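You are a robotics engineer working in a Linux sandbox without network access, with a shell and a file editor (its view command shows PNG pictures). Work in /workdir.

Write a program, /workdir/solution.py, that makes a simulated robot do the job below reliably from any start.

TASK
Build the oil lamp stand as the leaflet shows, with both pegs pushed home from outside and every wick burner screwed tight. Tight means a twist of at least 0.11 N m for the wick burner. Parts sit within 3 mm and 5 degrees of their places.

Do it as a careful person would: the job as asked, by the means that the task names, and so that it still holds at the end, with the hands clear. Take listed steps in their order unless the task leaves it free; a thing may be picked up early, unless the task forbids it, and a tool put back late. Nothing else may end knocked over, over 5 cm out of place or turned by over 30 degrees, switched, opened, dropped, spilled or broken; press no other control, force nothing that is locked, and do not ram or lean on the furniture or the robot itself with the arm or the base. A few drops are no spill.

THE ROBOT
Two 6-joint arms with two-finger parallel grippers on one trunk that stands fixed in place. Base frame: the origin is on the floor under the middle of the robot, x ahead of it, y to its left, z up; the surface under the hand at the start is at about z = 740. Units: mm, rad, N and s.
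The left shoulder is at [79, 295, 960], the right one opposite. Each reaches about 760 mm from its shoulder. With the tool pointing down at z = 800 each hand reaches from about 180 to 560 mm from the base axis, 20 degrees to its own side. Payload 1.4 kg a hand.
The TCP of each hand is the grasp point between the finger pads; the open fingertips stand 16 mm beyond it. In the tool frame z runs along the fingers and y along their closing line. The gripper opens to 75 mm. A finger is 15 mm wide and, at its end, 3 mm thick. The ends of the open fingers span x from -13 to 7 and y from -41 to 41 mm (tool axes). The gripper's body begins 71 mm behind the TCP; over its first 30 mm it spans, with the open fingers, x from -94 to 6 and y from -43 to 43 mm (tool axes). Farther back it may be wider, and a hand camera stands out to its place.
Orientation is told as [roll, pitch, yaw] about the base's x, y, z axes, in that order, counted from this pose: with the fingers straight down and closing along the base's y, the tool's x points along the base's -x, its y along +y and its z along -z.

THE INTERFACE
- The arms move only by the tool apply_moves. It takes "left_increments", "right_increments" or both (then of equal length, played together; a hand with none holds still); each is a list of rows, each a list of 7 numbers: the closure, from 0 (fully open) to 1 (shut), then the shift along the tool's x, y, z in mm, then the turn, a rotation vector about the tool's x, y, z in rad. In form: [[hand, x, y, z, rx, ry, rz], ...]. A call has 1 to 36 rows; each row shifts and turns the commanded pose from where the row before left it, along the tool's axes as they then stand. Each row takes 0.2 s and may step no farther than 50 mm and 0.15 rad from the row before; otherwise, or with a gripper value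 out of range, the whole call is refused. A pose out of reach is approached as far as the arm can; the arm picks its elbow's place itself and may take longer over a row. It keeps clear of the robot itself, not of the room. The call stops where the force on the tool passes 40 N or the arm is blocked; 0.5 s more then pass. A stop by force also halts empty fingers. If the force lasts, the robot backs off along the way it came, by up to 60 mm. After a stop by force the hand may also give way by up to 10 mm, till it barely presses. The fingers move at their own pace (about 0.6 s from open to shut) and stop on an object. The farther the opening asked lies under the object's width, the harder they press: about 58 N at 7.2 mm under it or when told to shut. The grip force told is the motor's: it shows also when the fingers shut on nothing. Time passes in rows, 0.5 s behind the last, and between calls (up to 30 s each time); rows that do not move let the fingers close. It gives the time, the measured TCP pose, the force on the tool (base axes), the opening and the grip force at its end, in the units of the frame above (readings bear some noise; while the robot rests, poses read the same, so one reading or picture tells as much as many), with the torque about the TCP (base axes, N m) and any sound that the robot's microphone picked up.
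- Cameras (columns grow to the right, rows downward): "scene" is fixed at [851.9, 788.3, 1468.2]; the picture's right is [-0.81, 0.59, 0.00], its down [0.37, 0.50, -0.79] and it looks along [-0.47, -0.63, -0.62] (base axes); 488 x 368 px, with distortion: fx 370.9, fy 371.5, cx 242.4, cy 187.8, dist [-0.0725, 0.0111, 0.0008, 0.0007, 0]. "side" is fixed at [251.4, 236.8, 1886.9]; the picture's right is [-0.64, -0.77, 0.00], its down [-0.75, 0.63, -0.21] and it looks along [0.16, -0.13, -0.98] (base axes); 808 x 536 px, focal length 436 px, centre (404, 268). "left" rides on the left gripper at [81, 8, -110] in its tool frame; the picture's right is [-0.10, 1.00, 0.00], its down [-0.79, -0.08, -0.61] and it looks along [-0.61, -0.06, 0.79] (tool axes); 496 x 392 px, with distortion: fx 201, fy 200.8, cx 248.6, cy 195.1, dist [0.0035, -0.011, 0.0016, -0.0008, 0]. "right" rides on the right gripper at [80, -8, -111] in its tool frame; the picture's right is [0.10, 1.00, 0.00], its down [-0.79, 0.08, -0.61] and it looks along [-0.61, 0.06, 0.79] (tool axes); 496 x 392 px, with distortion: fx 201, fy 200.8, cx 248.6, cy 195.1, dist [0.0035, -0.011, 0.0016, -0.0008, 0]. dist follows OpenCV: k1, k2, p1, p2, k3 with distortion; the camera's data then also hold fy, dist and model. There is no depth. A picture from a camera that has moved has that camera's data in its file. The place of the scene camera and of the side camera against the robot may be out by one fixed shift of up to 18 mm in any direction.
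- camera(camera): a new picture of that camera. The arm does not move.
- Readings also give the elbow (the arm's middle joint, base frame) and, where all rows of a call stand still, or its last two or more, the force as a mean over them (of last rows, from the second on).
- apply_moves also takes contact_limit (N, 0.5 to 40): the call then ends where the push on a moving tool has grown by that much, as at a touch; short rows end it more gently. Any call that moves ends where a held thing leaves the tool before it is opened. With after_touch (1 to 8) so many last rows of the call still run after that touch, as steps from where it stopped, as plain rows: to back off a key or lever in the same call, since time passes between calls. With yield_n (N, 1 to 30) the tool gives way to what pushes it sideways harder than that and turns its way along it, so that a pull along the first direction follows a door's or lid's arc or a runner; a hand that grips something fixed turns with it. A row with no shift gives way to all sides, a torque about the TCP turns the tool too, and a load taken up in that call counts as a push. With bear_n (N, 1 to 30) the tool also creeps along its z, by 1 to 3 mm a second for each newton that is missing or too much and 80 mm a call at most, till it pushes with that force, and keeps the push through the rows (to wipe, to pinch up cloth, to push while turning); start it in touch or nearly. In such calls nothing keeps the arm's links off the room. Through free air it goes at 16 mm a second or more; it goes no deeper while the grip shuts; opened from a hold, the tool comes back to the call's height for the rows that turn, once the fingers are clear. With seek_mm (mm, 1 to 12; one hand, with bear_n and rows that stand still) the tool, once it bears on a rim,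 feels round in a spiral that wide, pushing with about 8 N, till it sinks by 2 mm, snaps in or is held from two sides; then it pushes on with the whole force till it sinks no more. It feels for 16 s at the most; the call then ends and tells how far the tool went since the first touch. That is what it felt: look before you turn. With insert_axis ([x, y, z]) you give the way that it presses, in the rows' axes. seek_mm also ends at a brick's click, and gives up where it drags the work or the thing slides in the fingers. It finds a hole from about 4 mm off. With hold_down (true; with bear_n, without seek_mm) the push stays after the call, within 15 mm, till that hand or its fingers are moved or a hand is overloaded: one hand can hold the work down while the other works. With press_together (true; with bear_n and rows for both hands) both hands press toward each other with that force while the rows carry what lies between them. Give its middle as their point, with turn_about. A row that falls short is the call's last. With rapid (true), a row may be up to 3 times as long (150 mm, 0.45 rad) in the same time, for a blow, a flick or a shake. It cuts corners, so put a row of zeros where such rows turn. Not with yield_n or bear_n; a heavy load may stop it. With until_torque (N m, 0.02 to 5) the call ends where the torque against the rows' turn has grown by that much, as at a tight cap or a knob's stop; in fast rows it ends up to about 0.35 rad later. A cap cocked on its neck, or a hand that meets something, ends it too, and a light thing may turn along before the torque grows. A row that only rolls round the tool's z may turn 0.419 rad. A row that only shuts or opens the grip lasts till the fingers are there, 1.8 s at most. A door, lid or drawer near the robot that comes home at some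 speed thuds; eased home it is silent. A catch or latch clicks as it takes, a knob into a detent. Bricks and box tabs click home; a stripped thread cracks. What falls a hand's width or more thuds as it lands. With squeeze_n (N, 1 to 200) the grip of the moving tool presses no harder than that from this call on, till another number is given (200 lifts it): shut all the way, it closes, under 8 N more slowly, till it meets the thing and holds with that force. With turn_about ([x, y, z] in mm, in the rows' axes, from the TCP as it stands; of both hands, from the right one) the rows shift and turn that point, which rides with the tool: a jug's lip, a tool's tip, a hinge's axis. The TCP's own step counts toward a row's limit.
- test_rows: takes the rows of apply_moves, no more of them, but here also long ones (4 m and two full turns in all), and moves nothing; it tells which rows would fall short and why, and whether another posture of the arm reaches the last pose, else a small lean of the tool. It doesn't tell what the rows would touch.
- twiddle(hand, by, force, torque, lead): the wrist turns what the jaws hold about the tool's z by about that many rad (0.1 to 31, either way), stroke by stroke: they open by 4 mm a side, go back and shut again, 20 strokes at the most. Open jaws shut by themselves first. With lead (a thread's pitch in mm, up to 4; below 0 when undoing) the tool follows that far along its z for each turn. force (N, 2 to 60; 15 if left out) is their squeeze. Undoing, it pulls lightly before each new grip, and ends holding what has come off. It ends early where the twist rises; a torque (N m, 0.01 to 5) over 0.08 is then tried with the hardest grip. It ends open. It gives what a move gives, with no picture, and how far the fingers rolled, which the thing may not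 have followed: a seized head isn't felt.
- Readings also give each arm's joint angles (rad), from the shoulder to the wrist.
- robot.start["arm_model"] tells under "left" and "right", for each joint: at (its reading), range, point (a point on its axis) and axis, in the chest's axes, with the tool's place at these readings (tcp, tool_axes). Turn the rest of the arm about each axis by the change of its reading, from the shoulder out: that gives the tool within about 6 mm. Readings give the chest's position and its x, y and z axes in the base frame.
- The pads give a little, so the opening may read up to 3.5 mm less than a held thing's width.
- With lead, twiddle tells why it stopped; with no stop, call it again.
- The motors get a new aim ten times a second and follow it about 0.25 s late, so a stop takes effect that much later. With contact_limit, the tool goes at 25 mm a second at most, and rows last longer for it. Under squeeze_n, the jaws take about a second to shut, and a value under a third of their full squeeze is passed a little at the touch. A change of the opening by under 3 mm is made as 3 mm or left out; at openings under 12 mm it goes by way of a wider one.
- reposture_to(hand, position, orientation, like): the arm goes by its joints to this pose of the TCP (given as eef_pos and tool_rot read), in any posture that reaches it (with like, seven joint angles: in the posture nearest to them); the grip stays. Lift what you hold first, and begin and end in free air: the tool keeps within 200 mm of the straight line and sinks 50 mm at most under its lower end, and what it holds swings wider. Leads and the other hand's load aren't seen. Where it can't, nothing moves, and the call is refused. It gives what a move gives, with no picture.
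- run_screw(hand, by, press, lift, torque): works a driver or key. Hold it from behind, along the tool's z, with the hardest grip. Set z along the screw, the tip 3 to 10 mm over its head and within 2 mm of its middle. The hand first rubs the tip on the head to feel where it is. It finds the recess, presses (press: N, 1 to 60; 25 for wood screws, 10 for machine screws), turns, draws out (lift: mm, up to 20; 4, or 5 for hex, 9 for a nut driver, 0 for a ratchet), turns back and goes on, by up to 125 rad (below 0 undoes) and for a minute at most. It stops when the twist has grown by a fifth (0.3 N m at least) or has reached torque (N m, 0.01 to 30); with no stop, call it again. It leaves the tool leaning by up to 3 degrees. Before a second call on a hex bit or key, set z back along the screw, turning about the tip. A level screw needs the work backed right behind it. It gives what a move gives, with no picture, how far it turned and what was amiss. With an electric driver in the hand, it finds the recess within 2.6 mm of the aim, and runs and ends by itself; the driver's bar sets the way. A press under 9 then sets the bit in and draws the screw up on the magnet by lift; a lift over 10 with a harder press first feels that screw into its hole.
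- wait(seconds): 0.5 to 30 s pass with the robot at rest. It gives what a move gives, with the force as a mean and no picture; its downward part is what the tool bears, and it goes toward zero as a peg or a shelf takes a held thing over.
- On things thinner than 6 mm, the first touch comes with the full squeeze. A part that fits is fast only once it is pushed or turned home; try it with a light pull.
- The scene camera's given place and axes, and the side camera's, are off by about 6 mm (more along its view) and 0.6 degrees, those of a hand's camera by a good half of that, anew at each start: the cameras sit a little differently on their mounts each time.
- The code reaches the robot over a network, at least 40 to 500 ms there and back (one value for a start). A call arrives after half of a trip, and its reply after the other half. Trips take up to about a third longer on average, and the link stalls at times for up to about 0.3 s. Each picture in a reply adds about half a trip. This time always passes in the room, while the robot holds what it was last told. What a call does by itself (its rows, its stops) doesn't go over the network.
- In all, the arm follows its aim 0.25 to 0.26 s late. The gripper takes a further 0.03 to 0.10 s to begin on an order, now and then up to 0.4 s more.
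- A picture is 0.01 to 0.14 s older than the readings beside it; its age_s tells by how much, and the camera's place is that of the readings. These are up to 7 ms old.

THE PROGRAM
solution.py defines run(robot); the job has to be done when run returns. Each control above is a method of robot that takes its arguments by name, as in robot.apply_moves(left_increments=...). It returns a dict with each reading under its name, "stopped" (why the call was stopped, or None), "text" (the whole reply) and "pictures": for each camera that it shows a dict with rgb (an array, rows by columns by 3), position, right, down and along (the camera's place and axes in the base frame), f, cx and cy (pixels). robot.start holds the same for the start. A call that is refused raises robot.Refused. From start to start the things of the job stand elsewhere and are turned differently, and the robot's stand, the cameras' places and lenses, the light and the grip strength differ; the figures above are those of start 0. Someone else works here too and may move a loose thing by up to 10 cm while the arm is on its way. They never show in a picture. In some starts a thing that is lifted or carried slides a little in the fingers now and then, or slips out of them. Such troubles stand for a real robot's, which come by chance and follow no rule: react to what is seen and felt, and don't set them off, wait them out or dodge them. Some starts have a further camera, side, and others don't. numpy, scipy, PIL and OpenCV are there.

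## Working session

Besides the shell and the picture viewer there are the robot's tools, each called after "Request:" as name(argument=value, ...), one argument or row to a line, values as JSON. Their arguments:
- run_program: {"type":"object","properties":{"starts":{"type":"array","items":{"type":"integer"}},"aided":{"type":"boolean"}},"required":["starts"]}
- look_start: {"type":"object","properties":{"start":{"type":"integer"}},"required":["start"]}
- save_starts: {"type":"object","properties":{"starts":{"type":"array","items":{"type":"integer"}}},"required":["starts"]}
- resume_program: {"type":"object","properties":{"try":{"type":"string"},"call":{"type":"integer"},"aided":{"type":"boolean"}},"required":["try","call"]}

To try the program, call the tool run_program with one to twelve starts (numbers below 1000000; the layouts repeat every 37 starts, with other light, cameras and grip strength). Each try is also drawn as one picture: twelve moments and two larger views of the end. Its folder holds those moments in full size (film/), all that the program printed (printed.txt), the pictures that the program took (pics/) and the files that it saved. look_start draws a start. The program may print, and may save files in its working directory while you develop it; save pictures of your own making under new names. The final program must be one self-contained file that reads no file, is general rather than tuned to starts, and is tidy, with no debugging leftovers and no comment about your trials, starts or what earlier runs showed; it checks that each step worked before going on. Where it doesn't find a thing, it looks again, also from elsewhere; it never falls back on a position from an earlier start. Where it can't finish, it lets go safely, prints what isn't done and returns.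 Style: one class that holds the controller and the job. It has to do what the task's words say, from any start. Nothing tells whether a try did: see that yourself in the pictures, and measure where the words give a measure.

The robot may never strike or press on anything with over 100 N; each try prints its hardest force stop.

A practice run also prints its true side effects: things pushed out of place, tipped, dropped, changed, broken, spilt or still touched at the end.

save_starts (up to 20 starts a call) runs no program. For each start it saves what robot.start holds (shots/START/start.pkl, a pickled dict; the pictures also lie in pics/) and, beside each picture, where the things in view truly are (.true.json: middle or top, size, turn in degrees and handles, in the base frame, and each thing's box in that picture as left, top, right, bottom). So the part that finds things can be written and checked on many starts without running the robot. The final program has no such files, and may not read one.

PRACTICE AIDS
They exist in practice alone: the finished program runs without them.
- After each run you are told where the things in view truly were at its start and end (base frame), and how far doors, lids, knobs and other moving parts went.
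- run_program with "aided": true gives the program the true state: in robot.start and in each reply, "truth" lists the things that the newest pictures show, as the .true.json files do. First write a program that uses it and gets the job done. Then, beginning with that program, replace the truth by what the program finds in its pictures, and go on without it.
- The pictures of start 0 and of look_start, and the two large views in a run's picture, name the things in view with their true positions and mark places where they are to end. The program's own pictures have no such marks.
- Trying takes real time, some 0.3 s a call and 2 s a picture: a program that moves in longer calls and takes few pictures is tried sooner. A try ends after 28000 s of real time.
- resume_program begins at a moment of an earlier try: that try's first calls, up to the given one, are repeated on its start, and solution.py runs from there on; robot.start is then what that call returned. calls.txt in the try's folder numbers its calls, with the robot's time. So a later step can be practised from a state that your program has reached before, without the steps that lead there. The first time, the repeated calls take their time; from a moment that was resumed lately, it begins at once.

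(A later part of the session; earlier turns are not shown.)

```bash
cd /workdir && cat src/e_grip.py
```

```text
    # ------------------------------------------------------------ finding the parts

    def survey(self):
        """Looks over the whole table, and maps the parts and whatever else stands there."""
        tours = []
        while self.things:
            self.forget(self.things[0])
        for arm in self.arms:
            tours.append([])
            for x, y, heading, tilt in LOOKOUTS:
                with contextlib.suppress(Setback):
                    self.travel(arm, aimed([x, y * arm.side, 972], heading * arm.side, tilt))
                tours[-1].append((arm, self.picture(arm), self.reading))
        views = self.map_out(tours)
        views += map(self.outline, self.hunt())
        for view in views:
            view.frame = self.frames(view.arm, view.joints)[1] @ view.arm.camera.frame
        top, heights = carve(views, self.bodies() + TRUNK)
        self.table_top = ndimage.distance_transform_edt(np.pad(top, 1))[1:-1, 1:-1] * CELL
        self.note_clutter(heights)
        self.mapped = True

    def outline(self, view):
        """Keeps no more of a view than where it shows the bare table."""
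        view.cloth, view.joints = np.uint8(likeness(view, "cloth") > 0.5), view.arm.joints
        grey = view.image.mean(2)
        view.bright = np.uint8(grey > 0.7 * np.median(np.append(grey[view.cloth > 0], 80)))
        view.image = view.light = view.chroma = view.maps = None
        return view

    def map_out(self, tours):
        """Works through each arm's pictures twice, in one order after another till all agree."""
        blank, latest = self.state(), self.reading
        for attempt in range(12):
            del self.things[:], self.nodes[len(blank[1]):]
            first = 2 * (attempt // 2) % len(tours[0])
            shots = [shot for tour in tours[::(-1) ** attempt] for shot in tour[first:] + tour[:first]]
            for _ in range(2):
                self.restore(blank)
                together = np.reshape([lever(thing.frame[:3, 3] - 400 * X) for thing in self.things], (-1, 6))
                apart = np.kron(np.eye(len(self.things)), spread([3, 3, 0.1], [0.002, 0.002, 0.03]))
                self.covariance = block_diag(
                    self.covariance, apart + together @ spread([6, 6, 0], [0, 0, 0.02]) @ together.T)
                views = []
                for arm, picture, reading in shots:
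                    self.take(reading)
                    views.append(self.outline(self.look(arm, picture)))
            found, amiss = np.sum([(view.found, view.amiss) for view in views], 0)
            if amiss < found * (0.15 + 0.03 * attempt) and self.sure("base") and self.sure("rail"):
                break
        self.take(latest)
        return views

    def go_and_see(self, arms, point, nearest, taste):
        """Takes one of some arms to where it sees a point; a function rates the line of sight."""
        options, count = [], 400
        floor = TABLE + max([SHAPES[kind].skin[:, 2].max() for kind in self.missing()], default=0) + 30
        for arm in arms:
            other = self.other(arm)
            screens = solids_of(self.bodies(other.load) + TRUNK + self.limbs(other, 0) * bool(other.load))
            swing = np.arctan2(*(point - shoulder(arm.side))[1::-1])
            tools = aimed(point, swing + self.random.uniform(-1.2, 1.2, count), self.random.uniform(0, 0.8, count))
            ranges = self.random.uniform(nearest, 450, count)
            rays = unit(self.random.uniform([-0.55, -0.6, 1], [0.2, 0.6, 1], (count, 3)))
            tools = tools @ shift(-ranges[:, None] * rays - arm.mount[:3, 3])
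            joints = self.reach(arm, tools, spare=0.08)
            able = np.flatnonzero(np.isfinite(joints[:, 0]) & (tools[:, 2, 3] > floor))
            for index in able[self.clearance(arm, joints[able], OPENING, self.obstacles(arm)) > 35]:
                eye = apply(tools[index], arm.mount[None, :3, 3])[0]
                sight = unit(eye - point)
                cost = (ranges[index] + self.random.uniform(0, 120) + taste(sight) + 40 * arm.parked
                        + 300 * hidden((point + 45 * sight)[None], eye, screens)[0]
                        + 300 * (np.linalg.norm(eye - self.where(arm.camera)[:3, 3]) < 90))
                options.append((cost, arm, tools[index]))
        for _, arm, tool in sorted(options, key=lambda each: each[0])[:3]:
            with contextlib.suppress(Setback):
                self.travel(arm, tool, OPENING, alone=len(arms) > 1)
                return arm
        return None

    def peek(self, point, nearest=170, taste=lambda sight: 0):
        """Looks at a point from one of the places that a hand can get to."""
        arm = self.go_and_see(self.arms, point, nearest, taste)
        return arm and self.look(arm)

    def hunt(self):
        """Takes more views, of the likeliest places first, while parts are missing."""
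        for attempt in range(12):
            if not self.missing():
                self.losses = []
                return
            places = [self.where(thing)[:3, 3] for thing in self.things if not thing.trusted]
            if places and attempt % 4 < 3:
                place = self.random.choice(places)
            elif self.losses and attempt % 3 < 2:
                place = self.random.choice(self.losses) + self.random.normal(0, 12 * attempt, 3)
            elif self.hints and attempt % 2:
                place = self.hints.pop()
            else:
                odds = ((self.table_top > 30) * (1 + 20 * (np.abs(self.heights - 70) < 60))).ravel()
                place = self.random.choice(CELLS[:, :, 0].reshape(-1, 3), p=odds / odds.sum())
            view = self.peek(np.r_[place[:2], TABLE + 20], nearest=250)
            if view:
                yield view

    # ------------------------------------------------------------ choosing moves

    def seats(self):
        return [seat for step in self.steps for seat in step]

    def seat_pose(self, seat, height=0.0):
        """Where a part belongs, or so much before that on its way in."""
        if seat.on is None:
            return self.where(seat.thing)
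        under = self.where(seat.on.thing) if seat.on.thing else self.seat_pose(seat.on)
        return under @ seat.frame @ shift(height * Z)

    def planned(self, steps):
        return [(SHAPES[seat.kind], self.seat_pose(seat)) for step in steps for seat in step if not seat.thing]

    def loose(self, *kinds):
        return [thing for kind in kinds or GRIPS.keys() - {"rail"} for thing in self.sure(kind) if not thing.seat]

    def strain(self, joints):
        """A cost for postures near the ends of the joints' travel."""
        spare = np.minimum(joints - LOWEST, HIGHEST - joints).min(-1)
        return 0.12 / spare + 2 * ramp(joints[..., 2], 1.0, 0.4) ** 2 + 0.3 * joints[..., 5] ** 2

    def rate(self, arm, kind, frame, bodies, slack, way_in=LIFT):
        """The cost of each grip, under each symmetry, on a part at a pose among other bodies."""
        choices = GRIPS[kind]
        tools = frame @ SYMMETRIES[kind] @ np.array([grip.frame for grip in choices])[:, None]
        widths = np.array([grip.width for grip in choices])[:, None]
        costs = np.full(tools.shape[:2], np.inf)
        joints = self.reach(arm, np.stack([tools, tools @ shift(-18 * Z), tools @ shift(-STANDOFF * Z),
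                                           shift(way_in) @ tools]))
        able = np.isfinite(joints[..., 0]).all(0) & (tools[..., 2, 2] < 0.1)
        others = solids_of(bodies + TRUNK)
        for width in np.unique(widths[able.any(1)]):
            chosen, wide = able & (widths == width), min(width + 2 * slack, OPENING)
            room = np.full(chosen.shape, 99.0)
            for stage, gap in ((0, wide), (0, width), (1, wide), (2, wide), (3, width)):
                room[chosen] = np.minimum(room[chosen], self.clearance(arm, joints[stage][chosen], gap, others))
                chosen &= room > 1.5
            costs[chosen] = 4 / room[chosen] + self.strain(joints[0][chosen])
        lean = np.arctan2(-tools[..., 2, 0], -tools[..., 2, 2])
        eyes = apply(tools @ shift(-STANDOFF * Z), arm.mount[None, :3, 3]).reshape(-1, 3)
        costs += 2.5 * hidden(eyes, frame[:3, 3] + way_in, solids_of([SHELF])).reshape(costs.shape)
        for tool in self.mishaps:
            costs += 5 * (np.linalg.norm((tools - tool) * [80, 80, 80, 1], axis=(-2, -1)) < 70)
        return (costs + 2 * (lean - 0.2) ** 2 + 3 * tools[..., 2, 1] ** 2
                + np.array([grip.cost for grip in choices])[:, None])

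    def station(self, kind, frame, bodies, slack, way_in=LIFT, thing=None, seat=None):
        """A pose at which a part is taken or left, with the costs of all grips of both arms."""
        costs = np.array([self.rate(arm, kind, frame, bodies, slack, way_in) for arm in self.arms])
        return Record(kind=kind, frame=frame, slack=slack, way_in=way_in, thing=thing, seat=seat,
                      costs=costs, best=costs.min(2))

    def start_of(self, thing, bodies):
        return self.station(thing.kind, self.where(thing), bodies, SNUG if thing.parent else SLACK,
                            thing.way_out, thing=thing)

    def stops_for(self, thing):
        """Free places on the table where a part can be left, in the rests that may help."""
        bodies = self.bodies(thing) + self.planned(self.steps)
        grid = np.mgrid[250:500:15, -540:541:15, TABLE + 15:TABLE + 16].reshape(3, -1).T
        solids = solids_of(bodies + TRUNK)
        room = np.min([distance(grid, solids), sample(self.clutter, grid), sample(self.table_top, grid) + 10], 0)
        awkward = np.linalg.norm(np.abs(grid[:, :2]) - [350, 170], axis=1) / 8
        families = RESTS[thing.kind][thing.kind == "peg":1 if self.upright(thing) and thing.kind != "peg" else None]
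        stops = []
        for _ in range(8):
            best = np.argmax(np.minimum(room, 110) - awkward)
            for frame in shift(grid[best] - 15 * Z) @ np.concatenate([family[::2] for family in families]):
                skin = apply(frame, thing.shape.skin)
                if min(distance(skin, solids).min(), sample(self.clutter, skin).min(),
                       sample(self.table_top, skin).min() - 10) > 12:
                    stops.append(self.station(thing.kind, frame, bodies, SLACK))
                    stops[-1].best += (110 - min(room[best], 110)) / 30
            room = np.minimum(room, np.linalg.norm(grid - grid[best], axis=1) - 60)
        return stops

    def find_way(self, things, seats, ignored=()):
        """The moves of the cheapest way from a part to a seat or, with no seats, aside."""
        def link(one, two):
            return (one.best + two.best).min() if one.kind == two.kind else np.inf

        starts = [self.start_of(thing, self.bodies(thing, *ignored)) for thing in things]
        ends = [self.station(seat.kind, self.seat_pose(seat, seat.short),
                             self.bodies(*ignored, *(thing for thing in things if thing.parent)), SNUG,
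                             (seat.rim + 8) * self.seat_pose(seat)[:3, 2], seat=seat) for seat in seats]
        direct = np.array([[link(start, end) for end in ends] for start in starts])
        pairs = sorted(zip(*linear_sum_assignment(np.minimum(direct, 25))), key=lambda pair: direct[pair])
        if pairs and direct[pairs[0]] < 14:
            return [self.move_between(starts[pairs[0][0]], ends[pairs[0][1]])]
        for start in sorted(starts, key=lambda each: each.best.min()):
            if np.isinf(start.best.min()):
                break
            stops = self.stops_for(start.thing)
            nodes = [start, *stops, *ends]
            graph = np.array([[np.inf if one.seat else link(one, two) + 6 for two in nodes] for one in nodes])
            costs, before = csgraph.dijkstra(graph, indices=0, return_predecessors=True)
            costs[:len(nodes) - len(ends) if ends else 1] = np.inf
            if np.isfinite(costs.min()):
                way = [costs.argmin()]
                while way[0]:
                    way.insert(0, before[way[0]])
                return [self.move_between(nodes[one], nodes[two]) for one, two in zip(way, way[1:])]
        return []

    def move_between(self, start, end):
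        arm, index = np.unravel_index((start.best + end.best).argmin(), start.best.shape)
        taken, left = (SYMMETRIES[start.kind][each.costs[arm, index].argmin()] for each in (start, end))
        grip = GRIPS[start.kind][index]
        tools = np.array([start.frame @ taken, end.frame @ left]) @ grip.frame
        passed = [tools, tools @ shift(-18 * Z), tools @ shift(-STANDOFF * Z), shift([start.way_in, end.way_in]) @ tools]
        return Record(arm=self.arms[arm], thing=start.thing, end=end, width=grip.width,
                      gap=min(grip.width + 2 * start.slack, OPENING),
                      turn=taken @ inverse(left), grip=left @ grip.frame, tools=np.concatenate(passed))

    def rooms(self, things, arm, tools, gap):
        """How near the arm comes to each of some things with its tool at these poses."""
        centres, radii = self.balls(arm, self.reach(arm, tools, spare=0.0), gap)
        return np.array([np.nanmin(distance(centres.reshape(-1, 3), solids_of([(thing.shape, self.where(thing))]))
                                   .reshape(-1, len(radii)) - radii) for thing in things])

    def within_reach(self, thing, *ignored):
        return np.isfinite(self.start_of(thing, self.bodies(thing, *ignored)).best.min())

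    def next_move(self, things, seats):
        """A move that brings one of these parts on, if need be by clearing a neighbour away."""
        if moves := self.find_way(things, seats):
            return moves[0]
        movable = [thing for thing in self.loose() if thing not in things and self.within_reach(thing)]
        if movable and (moves := self.find_way(things, seats, movable)):
            rooms = [self.rooms(movable, move.arm, move.tools, move.gap) for move in moves]
            return self.clearing(movable[np.min(rooms, 0).argmin()])
        for thing in things:
            if not (thing.parent or self.within_reach(thing, *movable)):
                thing.trusted, thing.eyes = False, []  # it may have been mistaken
        raise Setback("no grip reaches the %s" % things[0].kind)

    def clearing(self, thing):
        if moves := self.find_way([thing], []):
            return moves[0]
        raise Setback("there is no room to work")

    # ------------------------------------------------------------ taking and carrying

    def sight(self, arm, thing, doubt):
        """Takes a picture in which a thing has to be found, if need be a little out of place."""
        view = self.look(arm)
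        return thing in self.things and (self.found(thing) or self.measure(view, thing, doubt))

    def in_tool_axes(self, arm, covariance, thing):
        """A covariance about the point of pinch in the tool's axes, as one of a thing's pose."""
        tool = self.where(arm.tool)
        change = lever(self.where(thing)[:3, 3] - apply(tool, PINCH[None])[0]) @ twice(tool[:3, :3])
        return change @ covariance @ change.T

    def approach(self, arm, thing, grip, gap, alone=True):
        """Brings the open fingers round a part, and makes sure on the way that it is still there."""
        def at(back):
            return self.where(thing) @ grip @ shift(-back * Z)

        def check(needed):
            if not self.sight(arm, thing, self.sliding(thing, 5, 0.1)) and needed:
                thing.trusted = not thing.seen or thing.seen.count < 25
            if (thing not in self.sure(thing.kind)
                    or (np.abs(difference(at(0), planned)) > [12] * 3 + [0.25] * 3).any()):
                raise Setback("the %s is not where it was" % thing.kind)

        planned = at(0)
        far = self.reach(arm, between(at(STANDOFF), at(120)))
        if np.isfinite(far).all() and self.clearance(arm, far, gap, self.obstacles(arm)).min() > 5:
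            self.travel(arm, at(120), gap, alone)
            check(needed=False)
            self.glide(arm, at(STANDOFF), pace=25)
        else:
            self.travel(arm, at(STANDOFF), gap, alone)
        check(needed=True)
        self.settle(arm, at(STANDOFF), 4, shift(PINCH), tries=1)
        self.glide(arm, at(12))
        check(needed=False)
        self.settle(arm, at(0), 1.5, shift(PINCH), tries=5)
        if np.linalg.norm(self.miss(arm, at(0), shift(PINCH))[:3]) > 5:
            raise Setback("the hand does not get to the %s" % thing.kind)

    def shut_on(self, arms, thing, widths):
        self.fingers(arms, 0, squeeze_n=SQUEEZE[thing.kind])
        if not all(-5 < self.gap(arm) - width < 3 for arm, width in zip(arms, widths)):
            self.loosen(thing, self.sliding(thing, 4, 0.1))
            raise Setback("the fingers missed the %s" % thing.kind)

    def pick(self, move):
        arm, thing = move.arm, move.thing
        thing.frame = thing.frame @ move.turn
        self.approach(arm, thing, move.grip, move.gap)
        self.shut_on([arm], thing, [move.width])
        arm.origin, arm.width = self.where(thing), self.gap(arm)
        self.hold(arm, thing, move.grip)
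        self.look(arm)
        self.draw_out(arm)
        self.check_load(arm)

    def draw_out(self, arm):
        """Lifts the carried part off the table, or draws it out of a seat."""
        way, arm.load.way_out = arm.load.way_out, LIFT
        self.glide(arm, shift(way) @ self.where(arm.tool))

    def hold(self, arm, thing, grip):
        """Notes that the fingers have shut on a thing, and so have centred and squared it."""
        self.attach(thing, arm.tool)
        self.loosen(thing, self.in_tool_axes(arm, spread([0.7, 3, 0.3], [0.04, 0.006, 0.06]), thing))
        arm.load, arm.in_doubt = thing, False
        sight = unit(self.where(thing)[:3, 3] - self.where(arm.camera)[:3, 3])
        self.assume(arm.image, thing, np.eye(4), spread(0.15, 0.006) + shift_doubt(sight, 2))
        offset = difference(shift(PINCH), thing.frame @ grip @ shift(PINCH))
        slopes = np.zeros((6, len(self.covariance)))
        slopes[:, thing.at] = lever(PINCH - thing.frame[:3, 3])
        squared = np.array([X, Z])
        if thing.kind == "finial":  # its round shaft may be held at any roll
            squared = unit(np.cross(Y, thing.frame[None, :3, 2]))
            self.loosen(thing, turn_doubt(self.where(thing)[:3, 2], 0.15))
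        information = block_diag(np.outer(Y, Y) / 0.4 ** 2, squared.T @ squared / 0.01 ** 2)
        self.update(slopes, information, information @ offset)

    def holds(self, arm):
        return self.gap(arm) > arm.width - 6

    def check_load(self, arm):
        """Looks how the carried thing now sits between the fingers, where it may have slid down."""
        thing = arm.load
        if not self.holds(arm):
            raise Setback("the %s slipped out" % thing.kind)
        self.loosen(thing, self.in_tool_axes(arm, spread([0.3, 0.05, 0.3], [0.002, 0.004, 0.002]), thing))
        picture, slide = self.picture(arm), spread([0.5, 0.5, 5], 0)
        view = self.view(arm, picture)
        fast, slid = (self.match(view, thing, doubt) for doubt in (0, slide))
        if fast and slid and slid.good and slid.support > fast.support + 0.07 and slid.step[2] < -1:
            self.measure(view, thing, slide)
            arm.in_doubt = True
        self.look(arm, picture)
        arm.in_doubt |= self.amiss(thing)

    def witness(self, arm):
        """Has the other hand's camera see the carried thing from the side, where any slip shows."""
        thing, other, closing = arm.load, self.other(arm), self.where(arm.tool)[:3, 1]
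        doubt = self.in_tool_axes(arm, spread([3, 0.3, 3], [0.01, 0.1, 0.01]), thing)
        arm.in_doubt, seen = False, False
        for scale in () if thing.kind in ("peg", "burner") else (1, 1, 9):  # the fingers hide these two
            if not self.go_and_see([other], self.where(thing)[:3, 3], 170, lambda sight: -400 * abs(sight @ closing)):
                break
            view, before = self.view(other, self.picture(other)), self.state()
            self.loosen(thing, scale * doubt)
            self.track(view)
            if seen := self.found(thing) and thing.seen.support > 0.6:
                break
            self.restore(before)
        self.park(other)
        self.look(arm)
        if not seen and self.amiss(thing) and not self.sight(arm, thing, 4 * doubt):
            raise Setback("the %s is not seen in the hand" % thing.kind)

    def carrying(self, arm, frame):
        """The tool pose that brings the carried thing to a pose."""
        return frame @ inverse(arm.load.frame)

    def align(self, arm, target, tolerance, rounds):
        """Brings the carried thing to a pose that a function gives, by sight."""
        for _ in range(rounds):
            self.check_load(arm)
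            if arm.in_doubt:
                self.witness(arm)
            if self.settle(arm, self.carrying(arm, target()), tolerance, arm.load.frame) == 0:
                return

    def release(self, arm, parent):
        """Lets go of the carried thing and draws the hand back; tells whether it is still seen."""
        thing, arm.load = arm.load, None
        self.attach(thing, parent)
        thing.votes = 0
        self.loosen(thing, spread(1, np.array([1, 1, thing.kind not in ROUND]) * 0.02))
        self.fingers([arm], self.gap(arm) + 11)
        self.relax(arm)
        self.glide(arm, self.where(arm.tool) @ shift(-STANDOFF * Z))
        return self.sight(arm, thing, spread(3, 0.06))

    def set_down(self, arm, frame):
        """Leaves the carried part on the table."""
        thing = arm.load
        self.travel(arm, self.carrying(arm, shift(LIFT) @ frame))
        self.align(arm, lambda: shift(6 * Z) @ frame, 1.5, rounds=2)
        self.glide(arm, self.carrying(arm, shift(-2 * Z) @ frame), pace=5, learn=False)
        if not self.release(arm, None):
            thing.trusted = False
            raise Setback("the %s did not stay where it was left" % thing.kind)

    def put_back(self, arm):
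        """Leaves the carried part where it came from or, if the hand cannot, at a free place."""
        thing = arm.load
        frames = [arm.origin] if apply(arm.origin, thing.shape.skin)[:, 2].min() < TABLE + 8 else []
        frames = np.reshape(frames + [stop.frame for stop in self.stops_for(thing)], (-1, 1, 4, 4))
        frames = (frames @ SYMMETRIES[thing.kind]).reshape(-1, 4, 4)
        tools = self.carrying(arm, frames)
        joints = self.reach(arm, np.stack([tools, shift(LIFT) @ tools, tools @ shift(-STANDOFF * Z)], 1))
        for index in np.flatnonzero(np.isfinite(joints).all((1, 2))):
            if self.clearance(arm, joints[index], self.gap(arm) + 11, self.obstacles(arm)).min() > 1:
                return self.set_down(arm, frames[index])
        raise Setback("there is no place for the %s" % thing.kind)
```

```bash
cd /workdir && sed -n 1,260p src/f_job.py
```

```text
    # ------------------------------------------------------------ putting parts into their seats

    def offset(self, thing, seat):
        """How a part is shifted and turned from its seat, in the seat's axes."""
        step = difference(inverse(self.seat_pose(seat)) @ self.where(thing), np.eye(4))
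        if thing.kind in ROUND:
            step[3:] = np.cross(Z, (inverse(self.seat_pose(seat)) @ self.where(thing))[:3, 2])
        return step

    def in_place(self, thing, seat, short):
        """Whether a part is in its seat. There only the finial is still free to stand askew."""
        step = self.offset(thing, seat)
        step[2] -= np.clip(step[2], 0, short)
        return (np.hypot(*step[:2]) < 3 + seat.play and abs(step[2]) < 3.5
                and np.linalg.norm(step[3:]) < np.radians(3.5 if thing.kind == "finial" else 7))

    def sink(self, arm, seat, height, lift=0.0):
        """Moves the carried part along its way in. It is centred only where the seat does not guide it."""
        axes, offset = self.seat_pose(seat)[:3, :3], self.offset(arm.load, seat)[:3]
        way = axes @ (height * Z - offset * [seat.play > 1, seat.play > 1, 1])
        if lift:
            way[2] += lift + max(-(axes @ offset)[2], 0)
        self.glide(arm, shift(way) @ self.where(arm.tool), pace=6, learn=False)

    def feel_round(self, arm, seat, depth):
        """Slides the carried part over the rim of its seat in a spiral, till it drops in."""
        touch = self.offset(arm.load, seat)[2]
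        for inner in (1.0, 2.5, 4.0):
            angles, radii = np.linspace(0, 6 * np.pi, 33), np.linspace(inner, inner + 1.5, 33)
            points = np.column_stack([radii * np.cos(angles), radii * np.sin(angles), np.full(33, touch - 3.5)])
            way = self.through(arm, self.carrying(arm, self.seat_pose(seat) @ shift(points)))
            self.send([(arm, self.with_lead(arm, way[1:]))])
            if self.offset(arm.load, seat)[2] < touch - min(depth, 2):
                return

    def check_stand(self, arm):
        """Makes sure that the stand was seen in the last view, or is in one more."""
        base, *parts = self.stand()
        if not any(map(self.found, [base, *parts])) and not self.sight(arm, base, self.sliding(base, 5, 0.02)):
            self.loosen(base, self.sliding(base, 15, 0.05))
            base.trusted = bool(parts)
            raise Setback("the stand is not where it was")

    def enter(self, arm, seat):
        """Brings the carried part into the mouth of its seat, by sight and by touch."""
        thing, depth = arm.load, min((seat.rim - seat.short) / 2, 3) + 0.75 * seat.give
        for attempt in range(12):
            aside = shift(np.r_[self.random.normal(0, 0.3 * (attempt > 1) * np.sqrt(attempt), 2), 0])
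            arm.in_doubt |= attempt % 3 == 2
            self.align(arm, lambda: self.seat_pose(seat, seat.rim + 4) @ aside, 0.8, rounds=3)
            self.check_stand(arm)
            tap = self.seat_pose(seat, seat.rim - 6 - seat.give) @ aside
            self.glide(arm, self.carrying(arm, tap), pace=5, learn=False)
            if attempt % 2 and seat.kind != "burner" and self.offset(thing, seat)[2] > seat.rim - depth:
                self.feel_round(arm, seat, depth)
            self.loosen(seat.on.thing, spread([0.3, 0.3, 0.05], 0.002))
            self.check_load(arm)
            if self.offset(thing, seat)[2] < seat.rim - depth and self.go_home(arm, seat):
                return
            self.sink(arm, seat, seat.rim + 4)
        raise Setback("the %s does not find its seat" % seat.kind)

    def go_home(self, arm, seat):
        """Moves the carried part on into its seat; tells whether it got there."""
        if seat.kind == "peg":
            return self.slide_home(arm, seat)
        for force in (0, 6, 11):
            if force:
                self.press([(arm, -force * self.seat_pose(seat)[:3, 2], self.where(arm.load)[:3, 3])])
            self.sink(arm, seat, seat.short - 3)
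            left = self.offset(arm.load, seat)[2] - seat.short
            if left < 1.2:
                return True
        return left < 2.5

    def slide_home(self, arm, seat):
        """Slides a peg in as far as the fingers let it, and holds it up so that its head clears the rail."""
        for lift in (1.5, 2.5, 3.5):
            self.sink(arm, seat, seat.short - 3, lift)
            if self.offset(arm.load, seat)[2] > seat.short + 5:
                self.press([(arm, -6 * self.seat_pose(seat)[:3, 2], self.where(arm.load)[:3, 3])])
                self.sink(arm, seat, seat.short - 3, lift)
            left = self.offset(arm.load, seat)[2] - seat.short
            if left < 0.5 or left > 6:
                break
            if lift < 3:
                self.sink(arm, seat, seat.short + 6)
        return left < 4.5

    def insert(self, arm, seat):
        thing = arm.load
        over = seat.rim + (34 if seat.kind == "chimney" else 18)
        for height in (over, over - 10):
            tool = self.carrying(arm, self.seat_pose(seat, height))
            if np.isfinite(self.reach(arm, tool)).all():
                break
        self.travel(arm, tool)
        thing.way_out = (seat.rim - seat.short + 10) * self.seat_pose(seat)[:3, 2]
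        arm.in_doubt |= seat.kind in ("post", "finial")  # the hand's own camera sees these end on
        self.enter(arm, seat)
        self.release(arm, seat.on.thing)
        self.confirm(thing, seat)

    def confirm(self, thing, seat):
        """Counts a part as seated if it is seen in its seat, which from then on holds it true."""
        seat.tries += 1
        short, supports = {"peg": min(8 + 3 * seat.tries, 20), "burner": 7}.get(seat.kind, 0), []
        if seat.kind == "finial":
            self.see_heading(thing)
        for _ in range(3):
            if self.found(thing) and self.in_place(thing, seat, short):
                break
            self.loosen(thing, spread(1, 0.02))
            view = self.peek(self.where(thing)[:3, 3] + 20 * Z)
            if view and not self.found(thing):
                self.measure(view, thing, spread(3, 0.06))
            supports += [thing.seen.support] if thing.seen else []
        if max(supports, default=1) < 0.42:
            self.lose(thing)
            raise Setback("the %s did not stay in its seat" % thing.kind)
        if not self.in_place(thing, seat, short):
            raise Setback("the %s does not sit right" % thing.kind)
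        seat.thing, thing.seat, seat.done = thing, seat, not short
        axes = twice(self.seat_pose(seat)[:3, :3])
        information = axes @ np.linalg.inv(spread(
            [seat.play, seat.play, 0.3 + 3 * short], [0.005 + short / 800] * 2 + [1])) @ axes.T
        self.update(self.relative(thing, seat.on.thing)[1], information,
                    -information @ axes @ self.offset(thing, seat))

    def see_heading(self, finial):
        """Looks at the finial along the plane of its crescent, where any turn of it shows."""
        frame = self.where(finial)
        self.loosen(finial, turn_doubt(Z, 0.1))
        for _ in range(2):
            self.peek(apply(frame, 160 * Z[None])[0], 130, lambda sight: 500 * abs(sight @ frame[:3, 1]))

    def carry_out(self, move):
        self.pick(move)
        if move.end.seat:
            self.insert(move.arm, move.end.seat)
        else:
            self.set_down(move.arm, move.end.frame)

    # ------------------------------------------------------------ the rail, in both hands

    def rail_grips(self, rail, seat, bodies):
        """For each arm, a grip on its own end of the rail; None if there is no such pair."""
        options, pairs = [[], []], []
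        for arm, holds in zip(self.arms, options):
            end = int(self.where(rail)[1, 0] * arm.side > 0)
            costs = (self.rate(arm, "rail", self.where(rail), bodies, 8)
                     + self.rate(arm, "rail", self.seat_pose(seat), bodies, 8, (seat.rim + 14) * Z))[:, end]
            for index in np.argsort(costs)[:min(np.isfinite(costs).sum(), 12)]:
                frame = SYMMETRIES["rail"][end] @ GRIPS["rail"][index].frame
                tools = self.where(rail) @ frame @ shift([[0, 0, 0], [0, 0, -STANDOFF]])
                centres, radii = self.balls(arm, self.reach(arm, tools), OPENING)
                holds.append(Record(arm=arm, frame=frame, width=GRIPS["rail"][index].width, cost=costs[index],
                                    centres=np.concatenate(centres), radii=np.tile(radii, 2)))
        for one, two in itertools.product(*options):
            room = (np.linalg.norm(one.centres[:, None] - two.centres, axis=2) - one.radii[:, None] - two.radii).min()
            if room > 25:
                pairs.append((one.cost + two.cost + 60 / room, one, two))
        return min(pairs, key=lambda pair: pair[0])[1:] if pairs else None

    def pinches(self):
        return np.array([apply(self.where(arm.tool), PINCH[None])[0] for arm in self.arms])

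    def move_rail(self, rail, *frames, pace=12.0):
        """Takes the rail through some poses with both hands, and looks where it got to."""
        start, before = self.where(rail), self.pinches()
        way = np.concatenate([between(*leg) for leg in zip((start, *frames), frames)])
        try:
            self.follow([(arm, self.through(arm, way @ inverse(start) @ self.where(arm.tool)))
                         for arm in self.arms], pace, learn=False)
        finally:
            after = self.pinches()
            turn = np.cross(unit(before[0] - before[1]), unit(after[0] - after[1]))
            rail.frame = shift(after.mean(0)) @ spin(turn) @ shift(-before.mean(0)) @ rail.frame
            size = min(0.3 + np.abs(after - before).max() / 30, 2.5)
            self.loosen(rail, spread(size, np.array([1, 4, 1]) * size / 200))
        if not all(map(self.holds, self.arms)):
            raise Setback("the rail slipped out")
        if not any([self.sight(arm, rail, spread(4, 0.04)) for arm in self.arms]):
            raise Setback("the rail is not seen in the hands")

    def rail_ends(self, rail, seat):
        """How far the rail's two holes are from their places."""
        holes = np.array([-X, X]) * POST_AT
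        return apply(inverse(self.seat_pose(seat)) @ self.where(rail), holes) - holes

    def thread_rail(self, rail, seat):
        """Brings the rail's holes over both tenons."""
        for attempt in range(8):
            aside = shift(np.r_[self.random.normal(0, 0.25 * np.sqrt(attempt), 2), 0])
            for _ in range(4):
                self.move_rail(rail, self.seat_pose(seat, seat.rim + 3) @ aside)
                if np.abs(self.rail_ends(rail, seat) - aside[:3, 3])[:, :2].max() < 0.7:
                    break
            self.move_rail(rail, self.seat_pose(seat, seat.rim - 6) @ aside, pace=5)
            if self.rail_ends(rail, seat)[:, 2].max() < seat.rim - 3:
                return
        raise Setback("the rail does not find the tenons")

    def let_rail_go(self):
        self.fingers(self.arms, min(max(arm.width for arm in self.arms) + 14, OPENING))
        for arm in self.arms:
            self.relax(arm)
        for arm in self.arms:
            self.glide(arm, self.where(arm.tool) @ shift(-STANDOFF * Z))

    def in_the_rails_way(self, way, holds):
        """A loose part that the rail or a hand would touch as the rail goes through these poses."""
        things, skin = self.loose(), apply(way[4:], SHAPES["rail"].skin).reshape(-1, 3)
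        rooms = [[distance(skin, solids_of([(thing.shape, self.where(thing))])).min() - 6 for thing in things]]
        for hold in holds:
            tools = np.concatenate([way @ hold.frame, way[[0, -1]] @ hold.frame @ shift(-STANDOFF * Z)])
            rooms.append(self.rooms(things, hold.arm, tools, hold.width + 16))
        return things[np.min(rooms, 0).argmin()] if np.min(rooms, initial=2) < 2 else None

    def fit_rail(self, rail, seat):
        if self.where(rail)[:3, 0] @ self.seat_pose(seat)[:3, 0] < 0:
            rail.frame = rail.frame @ SYMMETRIES["rail"][1]
        holds = (self.rail_grips(rail, seat, self.bodies(rail))
                 or self.rail_grips(rail, seat, self.bodies(rail, *self.loose())))
        if not holds:
            raise Setback("no grips reach the rail")
        origin, over = self.where(rail), self.seat_pose(seat, seat.rim + 14)
        raised = shift((over[2, 3] - origin[2, 3]) * Z) @ origin
        way = np.concatenate([[origin], between(origin, raised), between(raised, over), [self.seat_pose(seat)]])
        if blocker := self.in_the_rails_way(way, holds):
            self.carry_out(self.clearing(blocker))
            return
        for hold in holds:
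            self.approach(hold.arm, rail, hold.frame, min(hold.width + 16, OPENING), alone=hold is holds[0])
        self.shut_on(self.arms, rail, [hold.width for hold in holds])
        for arm in self.arms:
            arm.width = self.gap(arm)
        origin = self.where(rail)
        try:
            self.move_rail(rail, shift(20 * Z) @ origin)
            self.move_rail(rail, raised, over, pace=20)
            self.thread_rail(rail, seat)
            for height in (20, 5, -3):
                self.move_rail(rail, self.seat_pose(seat, height), pace=8)
        except Setback:
            with contextlib.suppress(Setback):
                lifted = shift((over[2, 3] - self.where(rail)[2, 3]) * Z) @ self.where(rail)
                away = np.linalg.norm((self.where(rail) - origin)[:2, 3]) > 20
                self.move_rail(rail, *[lifted, raised] * int(away), origin)
            self.let_rail_go()
            self.lose(rail)
            raise
        self.attach(rail, seat.on.thing)
        self.loosen(rail, spread(1, 0.003))
        self.let_rail_go()
        for arm in self.arms:
            self.sight(arm, rail, spread(3, 0.02))
        self.confirm(rail, seat)

    # ------------------------------------------------------------ pegs and burners
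```

```bash
cd /workdir && sed -n 261,510p src/f_job.py
```

```text
    def squeeze_pegs(self, pushers):
        """Pushes both pegs, harder as they stop short; tells how far they are left from home."""
        force, left = 4, 20.0
        for _ in range(12):
            before = self.pinches()
            self.press([(each.arm, -force * each.out, point + 4 * self.where(each.arm.tool)[:3, 2])
                        for each, point in zip(pushers, before)])
            closer = np.linalg.norm(before[0] - before[1]) - np.linalg.norm(np.subtract(*self.pinches()))
            felt = np.mean([self.miss(each.arm, self.seat_pose(each.seat) @ each.frame)[:3] @ -each.out
                            for each in pushers])
            if felt < -4:  # a fingertip has slid off
                break
            left, force = felt, force + 3 * (closer < 1.5)
            if force > min((7 if left < 1.5 else 13) + 4 * self.peg_pushes, 25):
                break
        return left

    def pusher(self, arm, seat, *ignored):
        """How an arm best pushes a peg; None if it cannot."""
        frame = self.seat_pose(seat)
        costs = self.rate(arm, "push", frame, self.bodies(seat.thing, *ignored), 1, 28 * frame[:3, 2])
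        if np.isinf(costs.min()):
            return None
        index, turn = np.unravel_index(costs.argmin(), costs.shape)
        return Record(arm=arm, seat=seat, out=frame[:3, 2], frame=SYMMETRIES["push"][turn] @ GRIPS["push"][index].frame)

    def push_pegs(self, seats):
        """Pushes both pegs home at once, so that each hand holds the stand against the other."""
        seats = sorted(seats, key=lambda seat: -self.seat_pose(seat)[1, 3])
        pushers = [self.pusher(arm, seat) for arm, seat in zip(self.arms, seats)]
        if None in pushers:
            movable, index = list(filter(self.within_reach, self.loose())), pushers.index(None)
            if not (each := self.pusher(self.arms[index], seats[index], *movable)):
                raise Setback("no finger reaches the end of a peg")
            tools = self.seat_pose(each.seat) @ shift([0 * Z, 28 * Z]) @ each.frame
            tools = np.concatenate([tools, tools[:1] @ shift(-STANDOFF * Z)])
            return self.carry_out(self.clearing(movable[self.rooms(movable, each.arm, tools, 2).argmin()]))
        for each in pushers:
            self.travel(each.arm, self.where(each.seat.thing) @ shift(12 * Z) @ each.frame, 0, alone=each is pushers[0])
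            for away in (4, 0):
                self.look(each.arm)
                tool = self.seat_pose(each.seat, self.offset(each.seat.thing, each.seat)[2] + away) @ each.frame
                self.glide(each.arm, tool, pace=6)
                self.settle(each.arm, tool, 1.5, tries=2)
        left = self.squeeze_pegs(pushers)
        self.loosen(self.steps[0][0].thing, spread([1, 3, 0], [0, 0, 0.005]))
        for each in pushers:
            peg = each.seat.thing
            height = np.clip(left, 0, max(self.offset(peg, each.seat)[2], 0))
            self.assume(peg, peg.parent, each.seat.frame @ shift(height * Z), spread(0.4, 0.015))
            self.loosen(peg, shift_doubt(each.out, 3))
            self.relax(each.arm)
            self.glide(each.arm, shift(15 * each.out) @ self.where(each.arm.tool) @ shift(-25 * Z))
        for each in pushers:
            self.inspect_peg(each.seat, (3.5 if left < 1.5 else 1.5) + self.peg_pushes / 2)
        self.peg_pushes += 1
        if not all(seat.done for seat in seats):
            raise Setback("a peg is not home yet")

    def inspect_peg(self, seat, tolerance):
        """Looks from the side how far a peg is in. One whose head is caught on the rail counts as loose."""
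        peg, out, misses = seat.thing, self.seat_pose(seat)[:3, 2], 0
        for _ in range(4):
            view = self.peek(self.where(peg)[:3, 3] + 40 * out, 140, lambda sight: 400 * abs(sight @ out))
            if view and (self.found(peg) or self.measure(view, peg, shift_doubt(out, 8) + spread(0.5, 0.02))):
                break
            misses += self.amiss(peg)
        else:
            if misses > 1:
                return self.lose(peg)
        height = self.offset(peg, seat)[2]
        seat.done = height < tolerance
        if height > seat.short + 0.5:
            self.unseat(peg)

    def screwing_grip(self, burner):
        """The arm, the grip and the two headings between which a burner is best turned."""
        options, frame = [], shift(self.seat_pose(burner.seat)[:3, 3])
        for arm in self.arms:
            costs = np.maximum(*(self.rate(arm, "burner", shift(height * Z) @ frame, self.bodies(burner), 6)
                                 for height in (0, burner.seat.short)))
            for count in range(2, 10):
                spans = np.mean([np.roll(costs, -step, 1) for step in range(count + 1)], 0) + 24 / count
                index, first = np.unravel_index(spans.argmin(), spans.shape)
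                options.append((spans.min(), arm, GRIPS["burner"][index], first * np.pi / 12, count * np.pi / 12))
        cost, arm, grip, low, span = min(options, key=lambda each: each[0])
        if np.isinf(cost):
            raise Setback("no grip can turn a burner")
        return arm, grip, low + span, low

    def stroke(self, arm, tools, force, point):
        """Turns the gripped burner while bearing down, which keeps its lamp still.

        Gives the twist at the end, or None if the robot stopped on the way.
        """
        tools = tools[np.r_[0, 0, 0, :len(tools), -1, -1, -1]]
        way = self.through(arm, tools)[1:]
        wrenches = np.column_stack([np.tile(-Z, (len(way), 1)), np.cross(Z, point - tools[:, :3, 3])])
        bends = force * np.einsum("nw,nwj->nj", wrenches, jacobian(arm.side, self.true_joints(arm, way))) / STIFFNESS
        lag = np.linalg.norm((forward(arm.side, way + bends) - forward(arm.side, way))[:, :3, 3], axis=1).max()
        shares = ramp(np.arange(len(way)), -1, 2) * min(MOST_LAG / lag, 1)
        if self.send([(arm, self.with_lead(arm, way) + shares[:, None] * bends)]):
            return None
        twist = self.reading[arm.name + "_ft_torque"][2]
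        self.send([(arm, np.linspace(arm.aim, arm.joints + arm.lead.mean(0), 4)[1:])])
        return twist

    def screw(self, seat):
        """Turns a burner down to its stop, and on till the twist is there or its lamp has long turned along."""
        burner, lamp = seat.thing, seat.on.thing
        arm, grip, high, low = self.screwing_grip(burner)

        def at(heading):
            centre = self.seat_pose(seat, self.offset(burner, seat)[2])[:3, 3]
            return shift(centre) @ spin(np.asarray(heading)[..., None] * Z) @ grip.frame

        self.travel(arm, at(high) @ shift(-STANDOFF * Z), grip.width + 12)
        self.sight(arm, burner, spread(2, 0.02))
        self.settle(arm, at(high) @ shift(-STANDOFF * Z), 3, tries=1)
        self.glide(arm, at(high))
        headings, limit, stops = np.linspace(high, low, int((high - low) / 0.11) + 2), seat.turned + 45, 0
        while seat.turned < limit and stops < 3:
            self.sight(arm, burner, spread([0.5, 0.5, 2], 0.02))
            self.settle(arm, at(high), 1.0, shift(PINCH), tries=3)
            height, start = self.offset(burner, seat)[2], self.where(arm.tool)
            at_stop = height < 0.5 + 2 * ramp(seat.turned, 22, 42)
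            self.fingers([arm], 0, squeeze_n=50)
            if not -5 < self.gap(arm) - grip.width < 3:
                raise Setback("the fingers missed a burner")
            force = (11 if seat.turned < 1.5 else 26 if at_stop else 18) - 3 * stops
            twist = self.stroke(arm, at(headings), force, self.where(burner)[:3, 3])
            angle = -difference(self.where(arm.tool), start)[5]
            self.fingers([arm], grip.width + 12)
            seat.turned, stops = seat.turned + angle, stops + (twist is None)
            seat.beyond += angle * (at_stop and twist is not None)
            burner.frame = shift(-np.clip(angle * PITCH / (2 * np.pi), 0, max(height, 0)) * Z) @ burner.frame
            self.loosen(burner, spread([0.1, 0.1, 0.5], [0.003, 0.003, 0]))
            self.loosen(lamp, spread([0.4, 0.4, 0.05], [0.004, 0.004, 0]))
            seat.done = seat.beyond > (3 if twist and twist > 0.2 else 10)
            if seat.done:
                break
            self.follow([(arm, self.through(arm, at(headings[::-1])))], 30)
        self.glide(arm, at(low if seat.done else high) @ shift(-STANDOFF * Z))
        if not seat.done:
            raise Setback("a burner does not get tight")

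    # ------------------------------------------------------------ the job

    def rescue(self, step):
        """A move aside for a later part that the growing stand would shut in, if there is one."""
        fixed = self.bodies(*self.loose(), *self.loose("rail"))
        for index in range(self.steps.index(step) + 1, len(self.steps)):
            kinds = {seat.kind for seat in self.steps[index]}
            for thing in [thing for thing in self.loose() if thing.kind in kinds]:
                if self.start_of(thing, fixed + self.planned(self.steps[:index + 1])).best.min() > 10:
                    with contextlib.suppress(Setback):
                        return self.next_move([thing], [])
        return None

    def advance(self, step):
        """Does the next thing that a step of the leaflet needs."""
        free = [seat for seat in step if not seat.thing]
        placed = [seat for seat in step if seat.thing and not seat.done]
        things = self.loose(*{seat.kind for seat in free})
        things = [thing for thing in things if thing.parent] or things  # one that sits badly goes first
        if placed and placed[0].kind == "burner":
            self.screw(placed[0])
        elif not free:
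            self.push_pegs(step)
        elif not things:
            raise Setback("the %s is not found" % free[0].kind)
        elif free[0].kind == "base":
            free[0].thing, things[0].seat, free[0].done = things[0], free[0], True
        elif len(free) == len(step) and (move := self.rescue(step)):
            self.carry_out(move)
        elif free[0].kind == "rail":
            self.fit_rail(things[0], free[0])
        elif things[0].parent and not self.within_reach(things[0]):
            self.confirm(things[0], min(free, key=lambda seat: np.linalg.norm(self.offset(things[0], seat)[:3])))
        else:
            self.carry_out(self.next_move(things, free))

    def let_go(self, arm):
        """Frees a hand after a setback; what it still holds goes back to where it came from."""
        if arm.load and not self.holds(arm):
            self.lose(arm.load)
            arm.load = None
        self.relax(arm)
        if arm.load:
            with contextlib.suppress(Setback):
                self.draw_out(arm)
            self.put_back(arm)
        elif not arm.parked:
            if self.reading[arm.name + "_finger_force"] > 3:
                self.fingers([arm], self.gap(arm) + 12)
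            with contextlib.suppress(Setback):
                self.glide(arm, self.where(arm.tool) @ shift(-STANDOFF * Z))

    def recover(self):
        if self.upset:
            self.mishaps += [self.where(arm.tool) for arm in self.arms if not arm.parked]
            for arm in self.arms:
                self.let_go(arm)
        self.upset = False
        for _ in self.hunt():
            pass
        self.note_clutter(self.heights)

    def build(self):
        """Works on the first unfinished step till none is left, or one fails too often."""
        setbacks = [0] * len(self.steps)
        for _ in range(150):
            undone = [index for index, step in enumerate(self.steps) if not all(seat.done for seat in step)]
            if not undone or setbacks[undone[0]] > 11:
                return
            try:
                if not self.mapped:
                    self.survey()
                if self.upset or self.missing():
                    self.recover()
                self.advance(next(step for step in self.steps if not all(seat.done for seat in step)))
            except Exception as setback:  # whatever it was, the hands are freed and the step is tried anew
                print("Setback:", setback)
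                setbacks[undone[0]] += 1
                self.upset = True

    def finish(self):
        """Leaves the hands empty and clear, and tells what is not done."""
        for arm in self.arms:
            with contextlib.suppress(Setback, self.robot.Refused):
                if self.upset:
                    self.let_go(arm)
                self.park(arm)
        undone = [seat.kind for seat in self.seats() if not seat.done]
        print("Not done: " + ", ".join(undone) if undone else "The lamp stand is built.")


def run(robot):
    job = LampStand(robot)
    job.build()
    job.finish()
```

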